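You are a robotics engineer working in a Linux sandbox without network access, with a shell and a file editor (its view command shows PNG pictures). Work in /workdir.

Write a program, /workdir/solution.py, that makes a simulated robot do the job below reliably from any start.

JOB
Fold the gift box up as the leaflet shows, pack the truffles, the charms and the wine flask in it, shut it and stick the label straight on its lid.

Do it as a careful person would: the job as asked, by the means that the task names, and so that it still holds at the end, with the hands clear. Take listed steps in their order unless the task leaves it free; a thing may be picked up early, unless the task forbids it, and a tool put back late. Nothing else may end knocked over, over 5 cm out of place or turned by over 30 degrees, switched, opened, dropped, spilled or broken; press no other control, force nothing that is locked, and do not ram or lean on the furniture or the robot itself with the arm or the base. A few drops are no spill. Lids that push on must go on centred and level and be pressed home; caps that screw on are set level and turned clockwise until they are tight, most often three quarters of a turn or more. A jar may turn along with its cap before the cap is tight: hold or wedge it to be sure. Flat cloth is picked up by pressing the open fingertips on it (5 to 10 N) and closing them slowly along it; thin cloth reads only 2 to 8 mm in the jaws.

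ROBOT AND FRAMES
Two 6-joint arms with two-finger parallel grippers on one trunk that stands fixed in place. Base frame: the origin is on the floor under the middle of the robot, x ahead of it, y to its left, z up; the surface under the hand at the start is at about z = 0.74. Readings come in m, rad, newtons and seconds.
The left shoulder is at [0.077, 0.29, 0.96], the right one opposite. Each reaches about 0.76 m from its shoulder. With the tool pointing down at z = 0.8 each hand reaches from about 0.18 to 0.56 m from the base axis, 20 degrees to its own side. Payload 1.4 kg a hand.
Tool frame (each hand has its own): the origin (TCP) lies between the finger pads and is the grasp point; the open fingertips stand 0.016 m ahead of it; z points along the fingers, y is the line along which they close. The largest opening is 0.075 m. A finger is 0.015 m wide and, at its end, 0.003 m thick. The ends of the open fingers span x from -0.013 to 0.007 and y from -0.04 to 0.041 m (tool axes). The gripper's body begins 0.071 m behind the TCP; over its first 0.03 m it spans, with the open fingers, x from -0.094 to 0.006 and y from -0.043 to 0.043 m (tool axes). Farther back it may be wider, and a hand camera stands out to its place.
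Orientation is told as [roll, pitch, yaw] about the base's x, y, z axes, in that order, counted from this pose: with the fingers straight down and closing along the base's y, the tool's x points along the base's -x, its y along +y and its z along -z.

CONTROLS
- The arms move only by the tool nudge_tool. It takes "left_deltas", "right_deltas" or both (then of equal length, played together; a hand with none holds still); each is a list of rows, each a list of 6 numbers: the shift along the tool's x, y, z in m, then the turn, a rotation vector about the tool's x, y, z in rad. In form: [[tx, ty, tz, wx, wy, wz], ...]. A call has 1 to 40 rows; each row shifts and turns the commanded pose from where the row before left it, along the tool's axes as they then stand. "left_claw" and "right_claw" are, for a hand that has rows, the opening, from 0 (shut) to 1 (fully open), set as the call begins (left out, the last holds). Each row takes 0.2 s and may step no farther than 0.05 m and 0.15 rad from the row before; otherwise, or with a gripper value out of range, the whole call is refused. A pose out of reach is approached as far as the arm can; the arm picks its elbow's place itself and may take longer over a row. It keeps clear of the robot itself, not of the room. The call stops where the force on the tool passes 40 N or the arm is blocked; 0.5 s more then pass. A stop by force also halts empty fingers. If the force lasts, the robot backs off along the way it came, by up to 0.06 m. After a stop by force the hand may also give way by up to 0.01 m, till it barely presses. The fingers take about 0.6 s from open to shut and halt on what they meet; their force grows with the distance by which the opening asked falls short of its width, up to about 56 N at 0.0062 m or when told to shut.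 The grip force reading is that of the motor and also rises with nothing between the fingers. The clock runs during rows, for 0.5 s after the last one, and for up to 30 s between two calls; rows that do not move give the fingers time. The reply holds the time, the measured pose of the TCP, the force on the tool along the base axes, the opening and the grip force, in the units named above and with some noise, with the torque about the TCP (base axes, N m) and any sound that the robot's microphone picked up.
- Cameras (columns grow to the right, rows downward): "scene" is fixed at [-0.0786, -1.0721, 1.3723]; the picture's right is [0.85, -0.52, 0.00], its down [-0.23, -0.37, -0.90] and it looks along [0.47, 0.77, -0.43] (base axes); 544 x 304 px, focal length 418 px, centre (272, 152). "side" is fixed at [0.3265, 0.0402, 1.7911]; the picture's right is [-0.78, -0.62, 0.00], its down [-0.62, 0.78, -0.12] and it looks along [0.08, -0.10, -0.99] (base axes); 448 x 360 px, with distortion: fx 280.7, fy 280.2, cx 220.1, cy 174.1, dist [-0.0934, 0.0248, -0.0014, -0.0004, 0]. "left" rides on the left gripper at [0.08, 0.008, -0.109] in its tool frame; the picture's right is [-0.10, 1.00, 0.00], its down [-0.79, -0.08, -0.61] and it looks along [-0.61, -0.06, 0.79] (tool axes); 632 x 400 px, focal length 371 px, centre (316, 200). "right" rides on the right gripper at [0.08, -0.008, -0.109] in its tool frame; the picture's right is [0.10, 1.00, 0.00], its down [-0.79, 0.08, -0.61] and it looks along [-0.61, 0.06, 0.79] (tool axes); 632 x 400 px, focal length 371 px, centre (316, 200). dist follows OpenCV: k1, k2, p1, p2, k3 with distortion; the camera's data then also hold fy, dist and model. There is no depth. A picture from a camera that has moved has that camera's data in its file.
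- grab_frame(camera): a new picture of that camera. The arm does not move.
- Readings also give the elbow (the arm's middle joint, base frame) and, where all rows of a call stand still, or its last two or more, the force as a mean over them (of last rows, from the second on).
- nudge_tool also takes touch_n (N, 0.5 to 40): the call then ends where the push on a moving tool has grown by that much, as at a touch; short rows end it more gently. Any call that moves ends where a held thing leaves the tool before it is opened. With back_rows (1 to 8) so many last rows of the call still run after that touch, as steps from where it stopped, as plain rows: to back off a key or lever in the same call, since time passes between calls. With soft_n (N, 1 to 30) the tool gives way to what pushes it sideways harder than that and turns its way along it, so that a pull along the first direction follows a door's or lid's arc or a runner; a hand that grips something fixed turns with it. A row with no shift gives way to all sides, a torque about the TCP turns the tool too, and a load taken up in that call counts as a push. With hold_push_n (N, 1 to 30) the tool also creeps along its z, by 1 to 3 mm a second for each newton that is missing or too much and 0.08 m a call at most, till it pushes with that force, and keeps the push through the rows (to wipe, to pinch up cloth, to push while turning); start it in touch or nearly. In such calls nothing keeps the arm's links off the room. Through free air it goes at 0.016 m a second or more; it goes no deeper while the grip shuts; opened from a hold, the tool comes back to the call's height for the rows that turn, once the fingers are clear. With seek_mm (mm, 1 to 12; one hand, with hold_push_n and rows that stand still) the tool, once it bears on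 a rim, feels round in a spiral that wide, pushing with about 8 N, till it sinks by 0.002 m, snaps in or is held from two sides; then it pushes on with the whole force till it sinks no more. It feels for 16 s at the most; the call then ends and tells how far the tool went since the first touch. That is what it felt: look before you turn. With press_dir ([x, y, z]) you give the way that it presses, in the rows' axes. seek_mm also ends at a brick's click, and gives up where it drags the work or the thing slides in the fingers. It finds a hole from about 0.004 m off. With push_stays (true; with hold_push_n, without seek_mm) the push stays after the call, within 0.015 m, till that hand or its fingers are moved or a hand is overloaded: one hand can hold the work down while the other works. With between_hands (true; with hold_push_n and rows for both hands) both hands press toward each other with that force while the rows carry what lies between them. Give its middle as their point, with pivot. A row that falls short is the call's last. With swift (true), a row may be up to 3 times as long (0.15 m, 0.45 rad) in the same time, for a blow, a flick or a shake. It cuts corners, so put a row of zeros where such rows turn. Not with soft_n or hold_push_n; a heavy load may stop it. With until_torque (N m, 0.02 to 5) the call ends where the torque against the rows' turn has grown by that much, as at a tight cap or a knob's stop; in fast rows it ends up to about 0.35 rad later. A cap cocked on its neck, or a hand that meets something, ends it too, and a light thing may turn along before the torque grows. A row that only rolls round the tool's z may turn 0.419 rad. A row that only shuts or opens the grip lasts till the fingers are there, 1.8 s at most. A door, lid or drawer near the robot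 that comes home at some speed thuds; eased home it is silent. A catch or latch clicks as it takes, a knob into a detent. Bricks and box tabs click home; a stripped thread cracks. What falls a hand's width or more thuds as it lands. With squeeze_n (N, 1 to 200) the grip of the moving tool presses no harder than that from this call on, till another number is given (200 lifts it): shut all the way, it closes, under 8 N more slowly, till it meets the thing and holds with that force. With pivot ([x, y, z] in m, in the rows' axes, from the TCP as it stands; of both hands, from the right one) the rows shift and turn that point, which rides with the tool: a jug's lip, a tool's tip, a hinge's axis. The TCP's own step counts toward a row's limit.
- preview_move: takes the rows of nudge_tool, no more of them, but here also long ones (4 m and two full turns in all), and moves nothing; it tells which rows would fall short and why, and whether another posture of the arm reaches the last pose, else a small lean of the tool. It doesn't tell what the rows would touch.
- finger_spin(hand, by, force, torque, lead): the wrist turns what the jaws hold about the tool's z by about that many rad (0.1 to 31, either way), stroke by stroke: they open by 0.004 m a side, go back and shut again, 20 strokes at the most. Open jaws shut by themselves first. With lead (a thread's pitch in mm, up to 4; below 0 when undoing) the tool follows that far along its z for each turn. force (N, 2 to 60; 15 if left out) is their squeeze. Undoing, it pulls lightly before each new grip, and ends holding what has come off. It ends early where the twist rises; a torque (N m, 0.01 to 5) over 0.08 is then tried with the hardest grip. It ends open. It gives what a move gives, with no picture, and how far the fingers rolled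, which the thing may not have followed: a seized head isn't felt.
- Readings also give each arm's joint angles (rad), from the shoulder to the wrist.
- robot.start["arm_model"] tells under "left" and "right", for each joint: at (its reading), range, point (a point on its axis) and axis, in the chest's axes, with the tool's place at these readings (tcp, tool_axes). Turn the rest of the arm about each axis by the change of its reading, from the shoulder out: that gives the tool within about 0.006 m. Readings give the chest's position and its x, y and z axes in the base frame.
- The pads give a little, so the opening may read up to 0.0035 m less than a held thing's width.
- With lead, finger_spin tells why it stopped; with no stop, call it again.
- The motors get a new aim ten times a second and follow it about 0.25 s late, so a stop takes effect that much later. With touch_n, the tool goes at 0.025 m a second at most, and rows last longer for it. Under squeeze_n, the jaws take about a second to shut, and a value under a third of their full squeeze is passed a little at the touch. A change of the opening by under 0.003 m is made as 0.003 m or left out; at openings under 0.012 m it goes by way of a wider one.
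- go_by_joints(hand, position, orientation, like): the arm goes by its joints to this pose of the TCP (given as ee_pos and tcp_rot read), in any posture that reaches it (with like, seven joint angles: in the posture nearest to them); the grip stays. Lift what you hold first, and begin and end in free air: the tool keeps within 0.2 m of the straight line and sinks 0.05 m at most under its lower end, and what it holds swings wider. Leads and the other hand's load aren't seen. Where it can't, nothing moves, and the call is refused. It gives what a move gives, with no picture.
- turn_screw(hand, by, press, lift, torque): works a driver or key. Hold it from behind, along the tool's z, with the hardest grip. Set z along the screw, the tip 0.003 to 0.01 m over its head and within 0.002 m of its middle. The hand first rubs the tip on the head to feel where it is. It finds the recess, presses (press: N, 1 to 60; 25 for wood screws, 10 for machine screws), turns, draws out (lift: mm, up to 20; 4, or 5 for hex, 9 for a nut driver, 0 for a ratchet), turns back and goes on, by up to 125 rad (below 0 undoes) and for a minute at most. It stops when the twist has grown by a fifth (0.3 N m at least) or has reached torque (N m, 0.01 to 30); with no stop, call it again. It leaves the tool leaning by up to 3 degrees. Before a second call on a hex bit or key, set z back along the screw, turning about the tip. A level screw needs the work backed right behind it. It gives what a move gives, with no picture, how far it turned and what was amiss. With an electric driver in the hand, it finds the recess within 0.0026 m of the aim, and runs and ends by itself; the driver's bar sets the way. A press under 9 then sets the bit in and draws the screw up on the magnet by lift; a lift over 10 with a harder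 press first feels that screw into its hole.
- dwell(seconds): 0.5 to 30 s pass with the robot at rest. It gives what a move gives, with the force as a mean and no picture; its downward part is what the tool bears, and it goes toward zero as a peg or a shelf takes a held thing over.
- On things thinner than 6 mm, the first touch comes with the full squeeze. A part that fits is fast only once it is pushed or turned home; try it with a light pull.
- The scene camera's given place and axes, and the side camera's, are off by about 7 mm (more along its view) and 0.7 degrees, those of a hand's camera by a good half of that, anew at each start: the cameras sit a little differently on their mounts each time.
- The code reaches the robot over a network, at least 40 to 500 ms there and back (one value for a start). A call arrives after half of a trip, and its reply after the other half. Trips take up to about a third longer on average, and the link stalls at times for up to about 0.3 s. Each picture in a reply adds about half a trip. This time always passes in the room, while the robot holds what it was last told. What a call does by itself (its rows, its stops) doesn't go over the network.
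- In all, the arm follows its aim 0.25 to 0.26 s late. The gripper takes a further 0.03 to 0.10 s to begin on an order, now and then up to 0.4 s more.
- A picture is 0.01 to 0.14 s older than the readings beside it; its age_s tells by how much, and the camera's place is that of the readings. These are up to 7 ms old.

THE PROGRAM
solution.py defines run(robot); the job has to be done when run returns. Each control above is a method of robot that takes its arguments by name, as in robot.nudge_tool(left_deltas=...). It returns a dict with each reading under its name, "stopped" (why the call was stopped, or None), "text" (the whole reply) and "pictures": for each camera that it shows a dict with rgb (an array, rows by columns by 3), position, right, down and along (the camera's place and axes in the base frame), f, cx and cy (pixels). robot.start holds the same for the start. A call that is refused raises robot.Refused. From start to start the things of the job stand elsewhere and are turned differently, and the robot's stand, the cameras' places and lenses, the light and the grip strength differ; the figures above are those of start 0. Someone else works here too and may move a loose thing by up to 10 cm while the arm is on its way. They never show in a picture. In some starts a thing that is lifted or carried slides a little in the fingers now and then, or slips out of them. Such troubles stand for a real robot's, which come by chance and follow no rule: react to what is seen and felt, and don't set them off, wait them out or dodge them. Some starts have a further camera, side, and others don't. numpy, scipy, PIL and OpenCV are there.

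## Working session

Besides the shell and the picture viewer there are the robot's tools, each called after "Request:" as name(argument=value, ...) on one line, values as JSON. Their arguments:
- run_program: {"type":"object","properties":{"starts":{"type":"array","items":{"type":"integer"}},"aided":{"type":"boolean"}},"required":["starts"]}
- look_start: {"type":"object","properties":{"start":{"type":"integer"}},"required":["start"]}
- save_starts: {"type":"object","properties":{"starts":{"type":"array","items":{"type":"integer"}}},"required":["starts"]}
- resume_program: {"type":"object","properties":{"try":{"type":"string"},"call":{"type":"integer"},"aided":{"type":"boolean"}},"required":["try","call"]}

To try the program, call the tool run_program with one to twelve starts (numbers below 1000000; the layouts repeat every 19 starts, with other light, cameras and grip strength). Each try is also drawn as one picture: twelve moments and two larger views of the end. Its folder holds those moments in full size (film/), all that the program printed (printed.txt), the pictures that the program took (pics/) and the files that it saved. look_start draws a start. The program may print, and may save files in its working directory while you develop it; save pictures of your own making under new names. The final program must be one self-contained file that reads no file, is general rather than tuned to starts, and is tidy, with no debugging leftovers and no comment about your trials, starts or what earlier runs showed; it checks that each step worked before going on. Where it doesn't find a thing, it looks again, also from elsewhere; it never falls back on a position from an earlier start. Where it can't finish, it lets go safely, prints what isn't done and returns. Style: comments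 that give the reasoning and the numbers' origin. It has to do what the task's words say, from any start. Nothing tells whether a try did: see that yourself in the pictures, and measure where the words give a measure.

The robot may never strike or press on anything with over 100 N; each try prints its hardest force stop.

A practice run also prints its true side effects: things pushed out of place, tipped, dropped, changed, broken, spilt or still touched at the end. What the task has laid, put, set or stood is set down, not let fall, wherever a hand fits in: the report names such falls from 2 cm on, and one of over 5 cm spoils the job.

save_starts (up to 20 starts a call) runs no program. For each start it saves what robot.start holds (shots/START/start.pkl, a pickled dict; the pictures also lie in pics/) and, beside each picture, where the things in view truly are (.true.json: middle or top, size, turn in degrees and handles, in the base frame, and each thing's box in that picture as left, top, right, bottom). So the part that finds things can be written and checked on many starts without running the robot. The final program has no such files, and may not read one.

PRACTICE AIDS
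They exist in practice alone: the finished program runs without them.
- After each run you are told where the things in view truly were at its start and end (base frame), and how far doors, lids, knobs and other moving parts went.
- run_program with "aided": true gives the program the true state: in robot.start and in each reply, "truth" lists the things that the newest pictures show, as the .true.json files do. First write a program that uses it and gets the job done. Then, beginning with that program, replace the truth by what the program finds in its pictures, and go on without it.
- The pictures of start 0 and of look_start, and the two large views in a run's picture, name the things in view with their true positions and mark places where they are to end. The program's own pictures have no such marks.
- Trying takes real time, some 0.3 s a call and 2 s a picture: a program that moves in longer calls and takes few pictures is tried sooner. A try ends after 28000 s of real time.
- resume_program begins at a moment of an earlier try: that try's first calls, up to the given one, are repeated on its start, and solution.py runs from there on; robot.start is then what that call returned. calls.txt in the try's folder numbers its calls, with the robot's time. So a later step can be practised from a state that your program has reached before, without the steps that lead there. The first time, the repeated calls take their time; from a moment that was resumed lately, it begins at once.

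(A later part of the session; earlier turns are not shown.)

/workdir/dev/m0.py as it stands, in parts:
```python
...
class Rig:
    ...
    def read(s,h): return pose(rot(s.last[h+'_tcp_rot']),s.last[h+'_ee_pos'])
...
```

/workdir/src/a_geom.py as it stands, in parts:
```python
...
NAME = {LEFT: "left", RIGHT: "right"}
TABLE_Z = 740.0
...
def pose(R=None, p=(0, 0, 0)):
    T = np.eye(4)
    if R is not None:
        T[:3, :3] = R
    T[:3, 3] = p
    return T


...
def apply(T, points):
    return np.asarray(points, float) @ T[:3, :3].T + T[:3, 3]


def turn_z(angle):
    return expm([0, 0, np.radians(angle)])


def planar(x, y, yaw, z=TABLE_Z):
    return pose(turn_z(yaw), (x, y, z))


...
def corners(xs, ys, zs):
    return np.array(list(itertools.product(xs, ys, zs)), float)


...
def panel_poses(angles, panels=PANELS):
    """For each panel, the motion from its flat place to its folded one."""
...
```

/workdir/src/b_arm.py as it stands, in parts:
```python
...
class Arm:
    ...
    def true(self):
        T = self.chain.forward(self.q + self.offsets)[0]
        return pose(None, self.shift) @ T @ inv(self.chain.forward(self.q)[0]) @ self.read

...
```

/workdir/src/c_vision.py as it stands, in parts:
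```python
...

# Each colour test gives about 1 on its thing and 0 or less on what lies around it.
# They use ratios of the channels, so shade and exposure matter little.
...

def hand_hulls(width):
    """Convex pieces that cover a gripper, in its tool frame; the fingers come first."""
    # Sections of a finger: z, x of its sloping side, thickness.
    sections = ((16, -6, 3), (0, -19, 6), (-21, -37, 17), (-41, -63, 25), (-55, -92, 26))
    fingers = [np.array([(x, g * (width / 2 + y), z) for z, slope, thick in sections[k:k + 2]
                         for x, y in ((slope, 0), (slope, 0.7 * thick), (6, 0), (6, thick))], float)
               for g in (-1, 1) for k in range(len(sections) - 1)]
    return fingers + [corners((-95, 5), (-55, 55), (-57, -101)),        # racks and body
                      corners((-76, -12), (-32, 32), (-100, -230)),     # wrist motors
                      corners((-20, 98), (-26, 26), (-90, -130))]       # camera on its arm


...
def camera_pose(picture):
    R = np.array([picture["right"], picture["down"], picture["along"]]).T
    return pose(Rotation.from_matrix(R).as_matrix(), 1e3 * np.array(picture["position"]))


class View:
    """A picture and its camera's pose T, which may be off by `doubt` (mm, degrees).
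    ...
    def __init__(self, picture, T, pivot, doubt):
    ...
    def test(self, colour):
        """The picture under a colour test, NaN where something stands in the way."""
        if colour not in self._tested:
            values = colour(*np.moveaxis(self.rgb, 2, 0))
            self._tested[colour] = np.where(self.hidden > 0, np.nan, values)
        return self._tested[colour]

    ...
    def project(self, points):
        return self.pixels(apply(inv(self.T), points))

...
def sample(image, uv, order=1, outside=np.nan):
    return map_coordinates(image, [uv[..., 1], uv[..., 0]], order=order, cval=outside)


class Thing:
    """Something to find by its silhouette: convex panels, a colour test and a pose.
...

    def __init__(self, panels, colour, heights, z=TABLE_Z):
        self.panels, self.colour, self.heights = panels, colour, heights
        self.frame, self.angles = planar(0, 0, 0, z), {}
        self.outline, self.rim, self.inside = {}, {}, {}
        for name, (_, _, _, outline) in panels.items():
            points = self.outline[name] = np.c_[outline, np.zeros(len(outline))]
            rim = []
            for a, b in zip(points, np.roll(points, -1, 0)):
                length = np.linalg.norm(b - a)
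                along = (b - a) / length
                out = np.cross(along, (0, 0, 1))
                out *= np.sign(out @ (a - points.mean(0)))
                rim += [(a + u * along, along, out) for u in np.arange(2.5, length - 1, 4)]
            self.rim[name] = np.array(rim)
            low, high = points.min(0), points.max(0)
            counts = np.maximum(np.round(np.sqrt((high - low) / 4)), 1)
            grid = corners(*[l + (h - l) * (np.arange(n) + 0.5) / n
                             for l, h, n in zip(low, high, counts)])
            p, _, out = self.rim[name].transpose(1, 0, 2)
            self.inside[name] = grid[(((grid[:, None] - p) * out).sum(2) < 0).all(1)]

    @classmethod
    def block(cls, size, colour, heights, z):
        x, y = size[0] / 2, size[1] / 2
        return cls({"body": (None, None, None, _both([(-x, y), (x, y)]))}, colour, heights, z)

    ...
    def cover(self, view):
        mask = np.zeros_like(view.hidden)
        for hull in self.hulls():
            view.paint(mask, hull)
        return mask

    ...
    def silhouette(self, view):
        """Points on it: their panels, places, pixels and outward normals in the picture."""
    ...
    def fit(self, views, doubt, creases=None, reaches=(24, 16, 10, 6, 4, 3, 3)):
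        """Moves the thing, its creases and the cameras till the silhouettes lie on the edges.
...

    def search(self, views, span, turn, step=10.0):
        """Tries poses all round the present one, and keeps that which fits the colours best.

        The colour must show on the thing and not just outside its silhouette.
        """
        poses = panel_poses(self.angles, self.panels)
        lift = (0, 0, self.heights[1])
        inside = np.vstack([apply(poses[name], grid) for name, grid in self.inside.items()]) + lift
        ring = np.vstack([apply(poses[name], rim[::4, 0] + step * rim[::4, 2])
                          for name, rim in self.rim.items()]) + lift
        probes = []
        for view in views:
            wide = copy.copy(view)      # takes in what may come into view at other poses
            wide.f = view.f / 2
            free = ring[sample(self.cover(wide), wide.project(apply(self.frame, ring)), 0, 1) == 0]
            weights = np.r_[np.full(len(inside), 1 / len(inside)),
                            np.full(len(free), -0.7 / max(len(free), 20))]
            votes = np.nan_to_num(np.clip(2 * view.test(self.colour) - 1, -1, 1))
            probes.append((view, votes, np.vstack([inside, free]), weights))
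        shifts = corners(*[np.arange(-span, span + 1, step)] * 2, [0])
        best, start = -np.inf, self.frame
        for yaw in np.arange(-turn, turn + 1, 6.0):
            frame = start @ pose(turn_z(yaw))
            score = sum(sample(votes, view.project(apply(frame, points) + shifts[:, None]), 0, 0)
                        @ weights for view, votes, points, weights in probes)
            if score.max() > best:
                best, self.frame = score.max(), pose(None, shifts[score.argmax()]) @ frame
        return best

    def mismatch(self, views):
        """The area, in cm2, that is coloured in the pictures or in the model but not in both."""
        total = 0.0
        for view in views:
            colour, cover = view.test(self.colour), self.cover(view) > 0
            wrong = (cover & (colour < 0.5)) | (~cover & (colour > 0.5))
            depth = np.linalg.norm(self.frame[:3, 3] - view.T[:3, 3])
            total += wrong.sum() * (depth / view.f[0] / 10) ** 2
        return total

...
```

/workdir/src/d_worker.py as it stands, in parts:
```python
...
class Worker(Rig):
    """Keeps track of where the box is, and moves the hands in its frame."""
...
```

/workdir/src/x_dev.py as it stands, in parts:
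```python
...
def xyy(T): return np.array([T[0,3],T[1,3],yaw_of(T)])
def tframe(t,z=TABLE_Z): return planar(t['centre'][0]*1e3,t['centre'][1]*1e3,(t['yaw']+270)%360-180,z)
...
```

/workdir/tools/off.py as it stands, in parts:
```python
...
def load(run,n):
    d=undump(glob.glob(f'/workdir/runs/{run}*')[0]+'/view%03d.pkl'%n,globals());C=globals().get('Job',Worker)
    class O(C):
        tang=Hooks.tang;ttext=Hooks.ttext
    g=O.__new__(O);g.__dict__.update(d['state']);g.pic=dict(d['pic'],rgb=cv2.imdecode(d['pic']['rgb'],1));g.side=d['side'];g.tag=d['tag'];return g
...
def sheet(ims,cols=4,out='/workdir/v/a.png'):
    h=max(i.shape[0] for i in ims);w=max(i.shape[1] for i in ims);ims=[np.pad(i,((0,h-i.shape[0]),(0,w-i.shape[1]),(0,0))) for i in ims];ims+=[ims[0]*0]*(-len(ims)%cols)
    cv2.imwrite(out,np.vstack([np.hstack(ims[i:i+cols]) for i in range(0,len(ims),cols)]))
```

View /workdir/v/a.png

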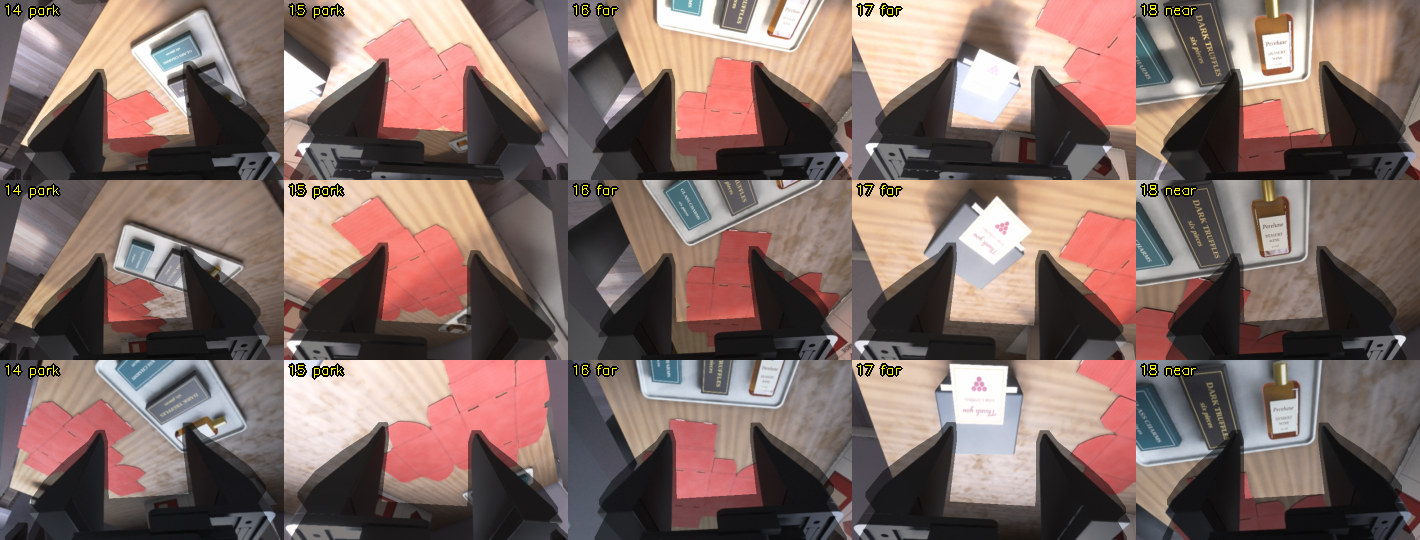

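```bash
cd /workdir && cat > v/t9.py <<'E'
import sys;sys.path.insert(0,'/workdir/tools')
from off import *
ims=[]
for k in range(19):
    d=pickle.load(open(f'shots/{k}/start.pkl','rb'));p=d['pictures']['scene'];T={t['name']:t for f in glob.glob(f'shots/{k}/pics/*.true.json') for t in json.load(open(f))['things']}
    v=View(p,camera_pose(p),(0,0,0),None);L=tframe(T['label']);c=v.project(apply(L,(30,0,40))).astype(int);x,y=np.clip(c-(50,42),0,(444,220))
    t=v.project(np.array(T['truffles']['centre'])*1e3).astype(int);a=p['rgb'][y:y+84,x:x+100,::-1];b=p['rgb'][max(t[1]-18,0):max(t[1]-18,0)+36,t[0]-50:t[0]+50,::-1]
    ims.append(cv2.resize(np.vstack([a,b]),None,fx=1.9,fy=1.9,interpolation=cv2.INTER_CUBIC))
sheet(ims,7)
E
python3 v/t9.py
```

```text
(no output)
```

View /workdir/v/a.png

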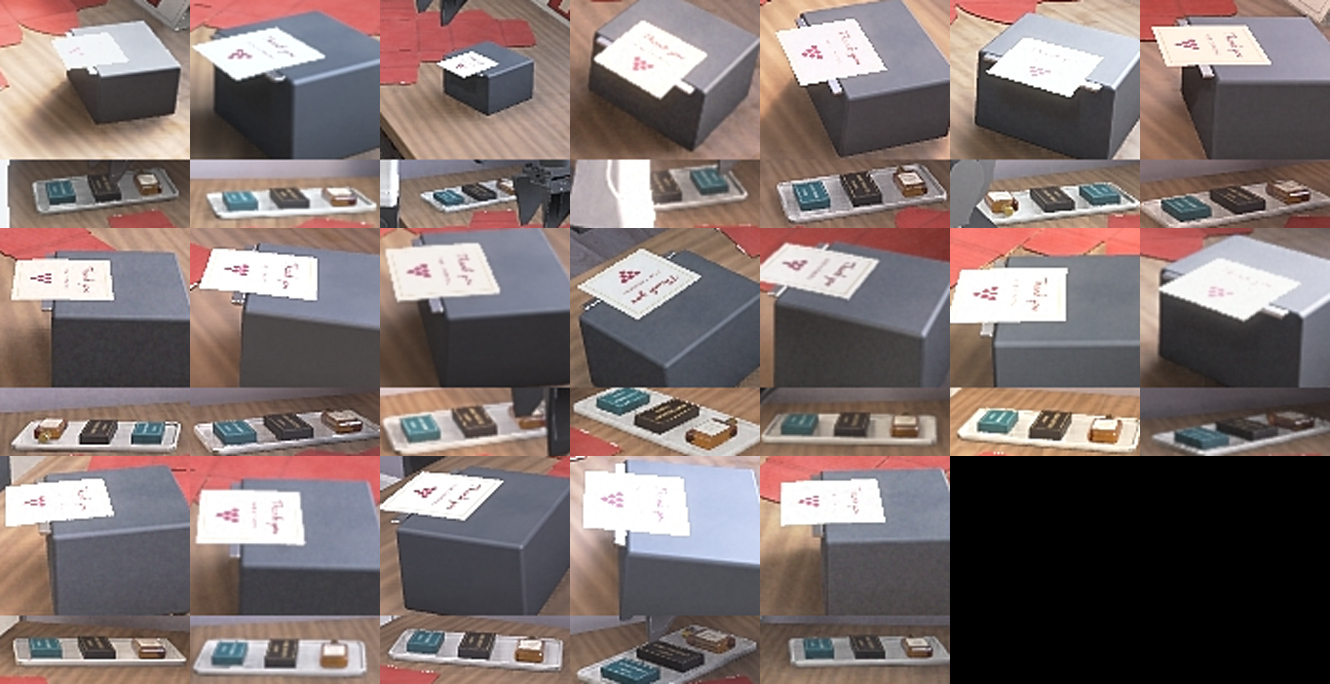

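```bash
cd /workdir && for f in $(grep -l SAVED runs/0[4-7]*_start7/dbg.txt); do grep -B1 SAVED $f | grep -v '^--' | sed -E 's/\[ +/[/g; s/  +/ /g' | paste - - | sed "s|^|$(echo $f | cut -c6-8) |" | cut -c1-230; done | tail -32; grep -n "main" -A14 runs/056_start7/solution.py | tail -16 | cut -c1-260;  grep -n "def main" -A14 runs/058_start7/solution.py | tail -12 | cut -c1-260; grep -n "def main" -A14 runs/064_start7/solution.py | tail -12 | cut -c1-260
```

```text
049  L [-57.1 146.8 174.3] F[-2 1 -2] w26 B=87 F=91 box(347 25 742 y1 t0) rfe=86	SAVED s8 call 112
050  86.4 86.5	SAVED s8 call 114
051 p25 L [-30.6 80.6 35.6] F[0 -2 0] w24 B=85 F=85 box(339 23 741 y-3 t0) lbe=90 lfe=90 li=65 lo=90 rfe=88	SAVED s9 call 128
053 sq L [-22.6 87.6 22.2] F[1 -2 2] w8 B=83 F=82 box(344 21 742 y-5 t0) lfe=90 li=111 lo=90 lt=69 rfe=86	SAVED s10 call 132
055 up L [-25.0 93.0 94.2] F[0 1 -2] w30 B=87 box(349 24 741 y-10 t0) lfe=90 li=99 lo=90 lt=81 rfe=79	SAVED s10 call 137
055  L [-1.1 87.1 120.0] F[3 -1 0] w50 B=88 box(352 24 741 y-11 t0) lfe=90 li=90 lo=90 lt=90 rfe=79	SAVED s11 call 146
056 carry L [-25.1 91.5 8.8] F[-4 0 10] w8 B=82 F=82 L=-5 box(323 92 742 y0 t0) lbe=90 lfe=90 li=104 lo=90 lt=76 rfe=85	SAVED s10 call 139
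056  R [10.6 -173.3 98.1] F[2 2 -1] w0 B=82 F=82 box(322 92 741 y-1 t0) lfe=90 li=104 lo=90 lt=76 rbe=91	SAVED s11 call 150
056 out R [-15.1 -236.2 142.3] F[-1 0 -2] w65 B=82 F=82 L=-5 box(327 96 742 y-1 t0) lfe=90 li=104 lo=90 lt=76 rfe=86	SAVED s12 call 161
056 hold R [-25.2 -91.4 9.9] F[-2 -2 -1] w8 F=83 box(328 98 742 y-1 t0) lbe=90 lfe=90 li=104 lo=90 lt=76 rbe=90 rfe=90 ri=102 ro=90 rt=78	SAVED s13 call 179
058  L [-6.4 87.3 109.8] F[0 1 -2] w50 B=89 F=89 box(330 100 741 y-2 t0) lbe=90 lfe=90 li=86 lo=90 lt=94	SAVED s14 call 192
059 fwd R [60.1 -130.5 124.1] F[3 2 -1] w2 B=89 F=90 L=6 T=54 box(278 -145 803 y76 t60) lt=91 rfe=90 ri=85 ro=90 rt=94 rw=72	SAVED s15 call 231
060  R [-6.1 -86.4 109.0] F[-1 -1 -1] w50 B=89 F=89 L=-29 box(329 99 741 y-1 t0) rbe=90 rfe=90 ri=89 ro=90 rt=90	SAVED s14 call 199
061 fwd R [55.5 -120.8 134.6] F[4 -1 8] w2 L=-4 box(329 31 742 y-1 t1) lbe=90 li=97 lt=83 rfe=90 ri=90 ro=90 rt=90	SAVED s15 call 235
061  L [-8.1 152.0 175.7] F[0 0 -2] w0 B=89 box(303 3 743 y20 t1) lbe=90 lt=83 rfe=90 ri=90 ro=90 rt=90 rw=20	SAVED s16 call 245
061  R [-8.4 -150.4 177.5] F[2 0 -2] w0 B=91 F=90 L=-10 box(259 31 741 y-1 t0) lbe=90 li=97 lt=83 ro=90 rt=90 rw=11	SAVED s17 call 260
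061  R [23.7 -19.1 218.9] F[-2 -2 -2] w0 B=91 F=90 L=-12 box(259 31 741 y-1 t0) lbe=90 li=97 lt=83 ri=90 rt=90 rw=11	SAVED s18 call 270
063 op L [-42.6 91.1 93.0] F[1 -1 -1] w28 B=89 F=89 box(357 2 741 y26 t0) lbe=90 lfe=90 li=98 lo=90 lt=81 rt=86	SAVED s14 call 198
064 {'name': 'wine flask', 'centre': [0.359, 0.017, 0.786], 'size': [0.046, 0.1, 0.02], 'yaw': -157.0, 'tilt': 0, 'foot_top_z': [0.776, 0.796]}	SAVED s15 call 225
064 op L [-41.1 90.3 92.9] F[0 0 -1] w28 F=91 box(347 4 741 y9 t0) lbe=90 lfe=90 li=98 lo=90 lt=81 rbe=90 rfe=90 ri=93 ro=90 rt=86	SAVED s16 call 245
064  L [-7.7 151.8 172.7] F[-1 -1 -1] w0 B=89 F=91 box(347 4 741 y9 t0) lt=81 lw=84 rbe=90 rfe=90 ri=93 ro=90 rt=86 rw=88	SAVED s17 call 254
064  L [49.5 60.6 240.9] F[0 0 -1] w40 B=90 F=91 L=-12 T=49 box(348 4 741 y9 t0) lw=84 rbe=90 rfe=90 ri=93 ro=90 rt=86 rw=88	SAVED s18 call 264
065 end L [-10.7 25.4 144.1] F[0 0 0] w62 B=90 F=90 L=7 T=46 box(284 -1 741 y9 t0) li=98 lo=90 lt=82 lw=84 rt=85 rw=88	SAVED s19 call 295
067 end L [-4.2 26.7 143.0] F[0 -1 -2] w62 B=91 F=89 L=91 T=88 box(344 4 741 y10 t0) lbe=90 li=98 lt=81 lw=89 ri=94 rt=86 rw=89	SAVED s19 call 288
068 under label [1.0 0.3 5.0] [0.07, 0.08, 0.0] -105.0 0 [0.815, 0.824]	SAVED s20 call 295
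068 grip label [-5.1 -0.3 0.0] [0.07, 0.08, 0.0] -105.0 0 [0.814, 0.816]	SAVED s21 call 301
068 up label [-5.1 -0.3 0.0] [0.07, 0.08, 0.0] -105.0 0 [0.814, 0.816]	SAVED s22 call 310
070 under label [0.0 -0.0 0.0] [0.07, 0.08, 0.0] -105.0 0 [0.815, 0.816]	SAVED s20 call 294
071 grip label [5.1 0.3 11.0] [0.07, 0.08, 0.0] -105.0 0 [0.815, 0.837]	SAVED s21 call 303
071 up label [34.2 -0.2 75.0] [0.07, 0.08, 0.0] -105.0 55 [0.858, 0.923]	SAVED s22 call 314
072 dn label [11.6 -2.3 11.5] [0.07, 0.08, 0.0] -80.0 1 [0.812, 0.834]	SAVED s23 call 327
072 out label [6.5 -2.4 1.5] [0.07, 0.08, 0.0] -81.0 2 [0.811, 0.815]	SAVED s24 call 333
337-        if f and f.startswith('cal'):
338-            st=pickle.load(open('/workdir/v/state%s.pkl'%f[3:],'rb'));r=dict(robot.start);r['arm_model']=st['model'];s.arm={k:Arm(k,r) for k in NAME}
339-            for k,a in s.arm.items():
340-                a.offsets=st['off'][a.name];a.mount=pose(st['X'][a.name][:3,:3],st['X'][a.name][:3,3]*1e3);a.rebase();c=st['cmd'][a.name];a.told=pose(c[:3,:3],c[:3,3]*1e3)
341-        elif f: s.arm=pickle.load(open('/workdir/runs/%s.pkl'%f,'rb'));s.arm={k:s.unp(v) for k,v in s.arm.items()}
342-        s.B=truth_box(s.truth)
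343-    def unp(s,d):
--
487:def main(robot):
488-    g=Dev(robot,'051_start7/s9',128);s=-1;h=1
489-    lock(g,h);g.rebox()
490-    g.go('leave',s,[dhold(s,75,0,-10,0,step=10),dhold(s,78,0,20,0,104,step=15),dhold(s,130,0,30,0,125,step=30),dhold(s,160,0,20,0,160,step=30)]);g.snap();g.rebox()
491-    g.B=planar(320,90,0);g.go('carry',h,[wall_hold(h,0,3),wall_hold(h,8)]);g.snap();g.rebox();g.save('s10')
492-    back_ear(g,s,146,True);g.rebox();g.save('s11')
493-    side_raise(g,s,second=True);g.snap();g.rebox();g.save('s12')
494-    side_roll2(g,s);lock(g,s);g.snap();g.rebox();g.save('s13')
527:def main(robot):
528-    g=Dev(robot,'056_start7/s13',179);s=-1;h=1
529-    unhold(g,s);unhold(g,h);park(g,h);seat(g,s);park(g,s);seat(g,h);g.snap();g.rebox();g.save('s14')
530-    pack(g);g.save('s15')
531-    wing_hold(g,-1,0,0);g.rebox();wing(g,1);g.snap();g.rebox();g.save('s16')
532-    wing_hold(g,1,80,55);wing_leave(g,-1,0);g.rebox();wing(g,-1);g.snap();g.rebox();g.save('s17');tuck(g,-1);g.snap();g.rebox();g.save('s18')
607:def main(robot):
608-    g=Dev(robot,'063_start7/s14',198);s=-1;h=1
609-    park(g,s);g.go('',h,[Way(attitude(0,-9,0),(-62,90,105)),Way(attitude(-90),(-62,130,105))])
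610-    pack(g);g.snap();g.rebox();g.save('s15')
611-    rehold(g,h);g.B=planar(345,0,8);g.go('carry',h,[wall_hold(h,0,2),wall_hold(h,14)]);g.snap();g.rebox()
612-    wing(g,s);g.rebox();take_front(g,s);unhold(g,h);g.snap();g.rebox();g.save('s16')
613-    wing(g,h);g.rebox();g.save('s17');twist(g,h);g.rebox();g.save('s18')
```

```bash
cd /workdir && sed -n '/^def main/,$p' runs/063_start7/solution.py | cut -c1-300; sed -n '/^def main/,$p' runs/071_start7/solution.py | cut -c1-330;sed -n '/^def main/,$p' runs/070_start7/solution.py | cut -c1-330; sed -n '/^def main/,$p' runs/050_start7/solution.py | cut -c1-300; sed -n '/^def main/,$p' runs/051_start7/solution.py | cut -c1-300; grep -v '^ *!!' runs/050_start7/dbg.txt | sed -E 's/\[ +/[/g; s/  +/ /g' | cut -c1-130 | head -14;  sed -E 's/\[ +/[/g; s/  +/ /g' runs/049_start7/dbg.txt | cut -c1-130 | tail -12; grep -B2 SAVED runs/04[0-8]_start7/dbg.txt | sed -E 's/\[ +/[/g; s/  +/ /g' | cut -c6-150 | grep -v '^--' | tail -14
```

```text
def main(robot):
    g=Dev(robot,'056_start7/s13',179);s=-1;h=1
    g.go('',s,[wall_hold(s,8)]);unhold(g,h);seat(g,h);g.rebox();rehold(g,h,8,False);unhold(g,s);seat(g,s);park(g,s)
    g.B=planar(358,0,27);g.go('carry',h,[wall_hold(h,0,2),wall_hold(h,5)]);unhold(g,h);g.snap();g.rebox();g.save('s14')
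    pack(g);g.snap();g.rebox();g.save('s15')
    rehold(g,h);g.B=planar(345,0,8);g.go('carry',h,[wall_hold(h,0,2),wall_hold(h,14)]);g.snap();g.rebox()
    wing(g,s);g.rebox();take_front(g,s);unhold(g,h);g.snap();g.rebox();g.save('s16')
    wing(g,h);g.rebox();g.save('s17');twist(g,h);g.rebox();g.save('s18')
def main(robot):
    g=Dev(robot,'070_start7/s20',294);s=-1;h=1;box=g.B
    g.B=planar(395,-358,-15,815);g.lax=True
    R=label_att(0,52,1);sg=1 if R[2,1]<0 else -1;lo=lambda w:(0,sg*w/2,16)
    g.go('b',s,[Way(R,(-34,0,-3),lo(36),step=4),Way(R,(-30,0,1),lo(36),step=4,rest=1)]);lab(g,'b')
    g.go('b',s,[Way(R,(-24,0,5),lo(18),step=4,rest=1)]);g.go('c',s,[Way(R,(-24,0,5),lo(18),rest=2)],opening=18);lab(g,'c')
    g.go('b',s,[Way(R,(-23,0,5),step=4,rest=1)]);g.go('c',s,[Way(R,(-23,0,5),rest=4)],opening=0);g.snap('right');lab(g,'grip');g.save('s21')
    for z in(18,32,48,65,90): g.go('d',s,[Way(R,(-25+z/2,0,z),step=4,rest=1)]);lab(g,'up')
    g.snap('right');g.save('s22')
def main(robot):
    g=Dev(robot,'067_start7/s19',288);s=-1;h=1;box=g.B
    park(g,h);g.snap();t=thing(g,'label');g.B=planar(t['centre'][0]*1e3,t['centre'][1]*1e3,t['yaw']+90,815)
    R=label_att(0,52,1);w=36
    g.go('',s,[Way(attitude(45,-20,0),(-40,0,130)),Way(R,(-65,0,50))],opening=w)
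    g.go('a',s,[Way(R,(-52,0,3),step=15),Way(R,(-24,0,1),step=8,rest=2)]);g.snap('right');lab(g,'under');g.save('s20')
    g.go('c',s,[Way(R,(-24,0,1),rest=5)],opening=0);g.snap('right');lab(g,'grip');g.save('s21')
    for z in(12,30,70): g.go('d',s,[Way(R,(-24+z/4,0,z),step=4,rest=1)]);g.snap('right');lab(g,'up')
    g.save('s22')
def main(robot):
    g=Dev(robot,'049_start7/s8',112);s=-1;h=1
    for z,F in((62,10),(62,5),(62,0),(63,0),(64,0),(65,0),(66,0),(68,0)):
        g.go('z%d F%d'%(z,F),s,dhold(s,z,F));dbg('    ',g.ang['F'],g.ang['B'])
        if g.ang['F']<87.5: break
    g.save('s8')
    side_roll2(g,h)
def main(robot):
    g=Dev(robot,'050_start7/s8',114);s=-1;h=1
    side_roll2(g,h);X=-30;R=attitude(0,-7,0)
    for wd,z in((55,36),(40,36),(25,36)): g.go('p%d'%wd,h,[Way(R,(X,h*(min(95-wd/2,90)),z),rest=2)],opening=wd)
    g.snap();g.rebox();g.save('s9');z=36
    for sq in(5,8,12,18):
        g.go('sq%d'%sq,h,[Way(R,(X,h*89,z),rest=6)],opening=0,squeeze_n=sq);dbg(g.reply['left_grip_force'])
        z-=7;g.go('dn',h,[Way(R,(X,h*89,z),step=3,rest=2)])
    g.go('op',h,[Way(R,(X,h*88,z),rest=3)],opening=20,squeeze_n=200);g.snap('left');g.snap('right')
z62 F10 R [-25.6 -99.7 54.1] F[3 -1 8] w74 B=87 F=90 box(344 25 742 y1 t0) rfe=86
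 90.3 86.8
z62 F5 R [-28.5 -98.5 56.7] F[1 0 1] w75 B=86 F=86 box(341 25 741 y0 t0) rfe=86
 86.4 86.5
SAVED s8 call 114
 L [-36.3 214.2 44.5] F[0 1 0] w0 B=86 box(341 25 741 y0 t0) lo=26 rfe=86
o L [-36.8 93.6 124.7] F[-1 2 0] w0 box(339 25 742 y0 t0) lfe=89 li=3 lo=88 lt=4 rfe=87
sh L [-37.1 87.3 123.5] F[0 0 0] w0 box(339 25 741 y0 t0) lfe=87 li=3 lo=74 lt=4 rfe=87
open L [-37.4 86.9 121.8] F[-1 1 1] w75 box(339 25 745 y0 t2) lfe=90 li=4 lo=90 lt=4 rfe=89 ro=2
i110 L [-37.7 75.2 117.5] F[3 0 0] w75 box(339 25 744 y1 t1) lbe=90 lfe=90 li=10 lo=90 lt=13 rfe=89
i130 L [-39.1 64.7 107.7] F[-1 2 3] w75 box(338 22 741 y1 t0) lbe=90 lfe=90 li=13 lo=90 lt=26 rfe=91
i150 L [-39.1 54.2 96.5] F[0 1 3] w75 box(338 22 741 y1 t0) lbe=90 lfe=90 li=13 lo=90 lt=47 rfe=91
i170 L [-38.2 49.6 82.5] F[-3 1 2] w75 box(338 22 741 y1 t0) lbe=90 lfe=90 li=12 lo=90 lt=69 rfe=91
i190 L [-37.6 47.1 64.8] F[-1 3 4] w75 F=85 box(339 22 741 y0 t0) lbe=90 lfe=90 li=13 lo=90 lt=95 rfe=91
 L [-36.2 215.2 45.1] F[1 1 0] w0 B=86 box(347 25 742 y1 t0) lo=26 rfe=86
o L [-36.2 93.5 123.6] F[-1 2 0] w0 box(346 25 742 y1 t0) lfe=89 li=4 lo=87 lt=5 rfe=86
sh L [-36.5 86.6 122.4] F[2 0 0] w0 box(346 25 742 y1 t0) lfe=89 li=3 lo=73 lt=4 rfe=86
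open L [-36.7 86.5 121.1] F[1 0 -1] w75 box(346 25 742 y1 t0) lfe=90 li=4 lo=90 lt=5 rfe=86
i110 L [-36.6 74.4 117.7] F[-2 3 1] w75 box(346 25 742 y1 t0) lfe=90 li=11 lo=90 lt=13 rfe=86
i130 L [-36.6 61.7 108.8] F[-1 2 2] w75 box(346 25 741 y1 t0) lbe=90 lfe=90 li=14 lo=90 lt=30 rfe=86
i150 L [-36.4 52.3 97.2] F[-2 2 2] w75 box(346 25 741 y1 t0) lbe=90 lfe=90 li=14 lo=90 lt=48 rfe=86
i170 L [-36.5 48.3 83.0] F[-3 1 2] w75 box(346 25 741 y1 t0) lbe=90 lfe=90 li=13 lo=90 lt=69 rfe=86
i190 L [-39.1 46.7 72.6] F[2 10 27] w74 box(346 25 741 y1 t0) lbe=90 lfe=90 li=20 lo=90 lt=71 rfe=86
 !! stopped in row 2 (left hand): the force on the tool passed its limit at 56 N (the readings are from after the stop); the comma
i210 L [-40.5 83.4 70.5] F[1 4 15] w75 F=92 box(342 23 741 y1 t0) lbe=90 lfe=90 li=21 lo=90 lt=70 rfe=86
ABORT
048_start7/dbg.txt- R [-55.8 -148.4 118.6] F[2 2 0] w24 B=70 F=90 box(343 -5 742 y-1 t0) lbe=72 lfe=71 li=4 lo=6 lt=16
048_start7/dbg.txt- L [-58.2 60.7 44.9] F[-1 1 9] w2 B=70 F=90 box(343 -5 741 y-1 t0) lbe=72 lfe=71 li=4 lo=6 lt=16
048_start7/dbg.txt:SAVED s5 call 94

048_start7/dbg.txt-fe138 R [-31.7 -65.6 43.0] F[1 -1 1] w0 B=71 F=89 box(348 -3 741 y1 t0) lbe=72 lfe=71 lo=6 lt=16 rfe=144
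048_start7/dbg.txt- R [-21.1 -155.7 121.8] F[0 1 -2] w0 F=89 box(348 -3 741 y1 t0) lbe=72 lfe=71 li=4 lo=6 lt=16 rfe=83
048_start7/dbg.txt:SAVED s6 call 105

048_start7/dbg.txt-push R [-20.9 -96.2 70.3] F[2 -1 -2] w75 B=86 F=89 box(348 -3 741 y0 t0) lbe=72 lfe=71 lo=6 rfe=83
048_start7/dbg.txt-land R [-21.6 -99.1 52.1] F[3 1 16] w74 B=86 F=90 box(348 -4 741 y0 t0) lbe=72 lfe=71 lo=6 rfe=82
048_start7/dbg.txt:SAVED s7 call 110
048_start7/dbg.txt-rel L [-56.1 58.6 46.5] F[-2 1 0] w26 B=84 F=92 box(346 -4 742 y0 t0) lbe=72 lfe=70 rfe=82
048_start7/dbg.txt- L [-56.8 151.0 155.4] F[0 0 -1] w26 B=84 F=92 box(346 -4 742 y0 t0) rfe=82
048_start7/dbg.txt:SAVED s8 call 113
```

```bash
cd /workdir && python3 - <<'E'
p='src/c_vision.py';s=open(p).read()
a=s.index('# Each colour test gives');b=s.index('def hand_hulls')
s=s[:a]+'''# Each colour test is about 1 higher on its thing than on what lies around it. They use
# ratios, of the channels or of neighbouring pixels, so shade and exposure matter little.

def red_card(r, g, b):
    """The card gives 0.24 here, wood 0.03; the last term leaves out the mauve walls."""
    red = (r + b - 2 * g - 2 * np.maximum(b - g - 0.15 * (r - g), 0)) / (r + g + b + 30)
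    return np.clip(red / 0.24, 0, 1)


def grey(r, g, b):
    """The feeder and the tray give about 0, wood -0.12."""
    return np.clip((b - r) / (r + g + b + 30), -0.14, 0.03) / 0.12


def teal(r, g, b):
    return np.clip((g + b - 2 * r) / (r + g + b + 30) / 0.2, 0, 1)


def dark(r, g, b):
    return -np.log(np.maximum(np.maximum(r, g), b) + 20)


def amber(r, g, b):
    """The wine and the gilt neck give 0.2, wood 0.07 at the most."""
    return np.clip((g - b) / (r + g + b + 30), 0.04, 0.18) / 0.14


def white(r, g, b):
    """Steep, since in sunlight the feeder's top is nearly as bright as the label."""
    return 2.5 * np.log(np.minimum(np.minimum(r, g), b) + 20)


'''+s[b:]
a=s.index('    def search(self');b=s.index('    def mismatch')
s=s[:a]+'''    def search(self, views, span, turn, step=10.0):
        """Tries poses all round the present one, and keeps that which stands out best.

        Gives by how much its colour test exceeds that just outside its silhouette.
        """
        poses = panel_poses(self.angles, self.panels)
        top = (0, 0, self.heights[1])
        inside = np.vstack([apply(poses[name], grid + top) for name, grid in self.inside.items()])
        ring = np.vstack([apply(poses[name], rim[::4, 0] + 1.2 * step * rim[::4, 2] + (0, 0, z))
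                          for name, rim in self.rim.items() for z in self.heights])
        probes = []
        for view in views:
            wide = copy.copy(view)      # takes in what may come into view at other poses
            wide.f = view.f / 2
            free = sample(self.cover(wide), wide.project(apply(self.frame, ring)), 0, 1) == 0
            probes.append((view, inside, ring[free]))
        shifts = corners(*[np.arange(-span, span + 1, step)] * 2, [0])[:, None]
        best, start = -np.inf, self.frame
        for yaw in np.arange(-turn, turn + 1, 6.0):
            frame, score = start @ pose(turn_z(yaw)), 0
            for view, *groups in probes:
                means, seen = [], 1.0
                for points in groups:
                    values = sample(view.test(self.colour), view.project(apply(frame, points) + shifts), 0)
                    count = np.isfinite(values).sum(1)
                    means.append(np.nansum(values, 1) / np.maximum(count, 1))
                    seen = np.minimum(seen, count / max(len(points), 1))
                score = score + (means[0] - means[1]) * np.sqrt(seen) / len(views)
            if score.max() > best:
                best, self.frame = score.max(), pose(None, shifts[score.argmax(), 0]) @ frame
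        return best

'''+s[b:]
s=s.replace('''            counts = np.maximum(np.round(np.sqrt((high - low) / 4)), 1)''','''            counts = np.maximum(np.round(np.sqrt((high - low) / 3)), 1)''')
s+='''

def make_goods():
    """The three goods in the order of packing, as measured; each is long along its Y."""
    # The flask's wine shows at its shoulder and round a white label; its neck is gilt.
    flask = Thing({"body": (None, None, None, [(-23, -50), (23, -50), (23, 24), (-23, 24)]),
                   "neck": (None, None, None, [(-7, 24), (7, 24), (7, 50), (-7, 50)])},
                  amber, (8, 22))
    flask.inside["body"] = np.vstack([corners((-14, 0, 14), (17, 22), [0]),
                                      corners((-21, 21), (-40, -20, 0), [0])])
    return {"truffles": Thing.block((50, 105), dark, (5, 22)),
            "charms": Thing.block((50, 80), teal, (5, 21)),
            "wine flask": flask}
'''
s=s.replace("def block(cls, size, colour, heights, z):","def block(cls, size, colour, heights):").replace("colour, heights, z)\n\n    def hulls","colour, heights)\n\n    def hulls").replace("def __init__(self, panels, colour, heights, z=TABLE_Z):","def __init__(self, panels, colour, heights):").replace("planar(0, 0, 0, z), {}","planar(0, 0, 0), {}")
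open(p,'w').write(s)
E
cat > v/t12.py <<'E'
import sys;sys.path.insert(0,'/workdir/tools')
from off import *
class R: pass
for k in sorted(int(x) for x in os.listdir('shots')):
    r=R();r.start=d=pickle.load(open(f'shots/{k}/start.pkl','rb'));P=d['pictures'];T={t['name']:t for f in glob.glob(f'shots/{k}/pics/*.true.json') for t in json.load(open(f))['things']}
    g=Worker(r);g.box.frame=planar(370,-40,0);t0=time.time()
    V=[g.view(s,P[NAME[s]],(12,4)) for s in NAME]+[g.view(None,P['scene'],(10,.8))];sb=g.box.search(V,190,54,12);t1=time.time()
    f=Thing.block((120,118),grey,(0,75));f.frame=planar(440,-430,0);sf=f.search(V[2:],170,42);qf=f.fit(V[2:],(20,10),reaches=(8,6,4,3,3))
    t=Thing.block((270,150),grey,(0,12));t.frame=planar(400,290,0);st=t.search(V[2:],170,36)
    L=tframe(T['label'])@pose(None,(43,0,0));Tr=xyy(tframe(T['truffles']));Tr[2]=(Tr[2]+90)%180-90
    print(k,'%.1fs box %.2f'%(t1-t0,sb),(xyy(g.box.frame)-xyy(tframe(T['gift box']))).round().astype(int),'feeder %.2f %.2f'%(sf,qf),(xyy(f.frame)-xyy(L)).round().astype(int),'tray %.2f'%st,(xyy(t.frame)-Tr).round().astype(int))
E
python3 v/t12.py
```

```text
0 6.1s box 0.44 [ 1 14  0] feeder 0.87 0.92 [41 21  4] tray 0.62 [24 12 -3]
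1 5.6s box 0.50 [ 0 -2  1] feeder 0.86 0.81 [ -4 -18   1] tray 0.73 [ 1 -6 -3]
2 5.2s box 0.53 [12  9  2] feeder 0.99 0.99 [29 29  1] tray 0.50 [-11  40  22]
3 5.5s box 0.44 [-2  9 -1] feeder 0.88 1.00 [17 22  1] tray 0.51 [24  5 26]
4 5.5s box 0.57 [ 9 18 -1] feeder 1.06 1.00 [16 19 -1] tray 0.74 [14 26 -4]
5 5.9s box 0.55 [ 3  2 -1] feeder 0.76 1.00 [19  5  1] tray 0.63 [ 54 -22  34]
6 5.9s box 0.53 [ 2 -8  0] feeder 0.85 1.00 [32 20  1] tray 0.66 [ 5  8 -5]
7 4.9s box 0.57 [ 1 10 -2] feeder 0.96 0.76 [-2 -4  1] tray 0.74 [  2 -42   4]
8 5.2s box 0.42 [ 3 -1 -1] feeder 0.87 0.83 [10 -4  1] tray 0.70 [ 4 -9 -4]
9 4.7s box 0.46 [12 11 -1] feeder 0.96 0.99 [17 20  1] tray 0.81 [ 1 25 -2]
10 4.6s box 0.45 [-4 19 -1] feeder 0.75 0.93 [-16   3 -13] tray 0.70 [-9 24  2]
11 4.6s box 0.45 [-6 -3  2] feeder 0.77 0.71 [-12  -9  35] tray 0.60 [-13 -20   2]
12 4.6s box 0.43 [ 8 -3  3] feeder 0.86 0.80 [1 7 1] tray 0.82 [ 3 11  0]
13 4.8s box 0.39 [ -2 -24   0] feeder 0.69 0.97 [ 8 -5  1] tray 0.62 [  7 -32   1]
14 4.5s box 0.40 [-2 10 -4] feeder 0.88 1.00 [-14  44 -90] tray 0.66 [-44  35 -54]
15 4.6s box 0.55 [ 4  1 -1] feeder 0.91 0.81 [ 0 -1  1] tray 0.70 [-14 -16  -1]
16 4.7s box 0.46 [11 14 -4] feeder 0.81 0.88 [-6  7  0] tray 0.68 [-8 31  4]
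17 5.3s box 0.58 [-7 -3 -3] feeder 0.56 0.97 [23 16  3] tray 0.65 [-58 -18  -5]
18 5.2s box 0.42 [18  8  1] feeder 0.94 1.00 [12 37 -1] tray 0.56 [-41  62   5]
```

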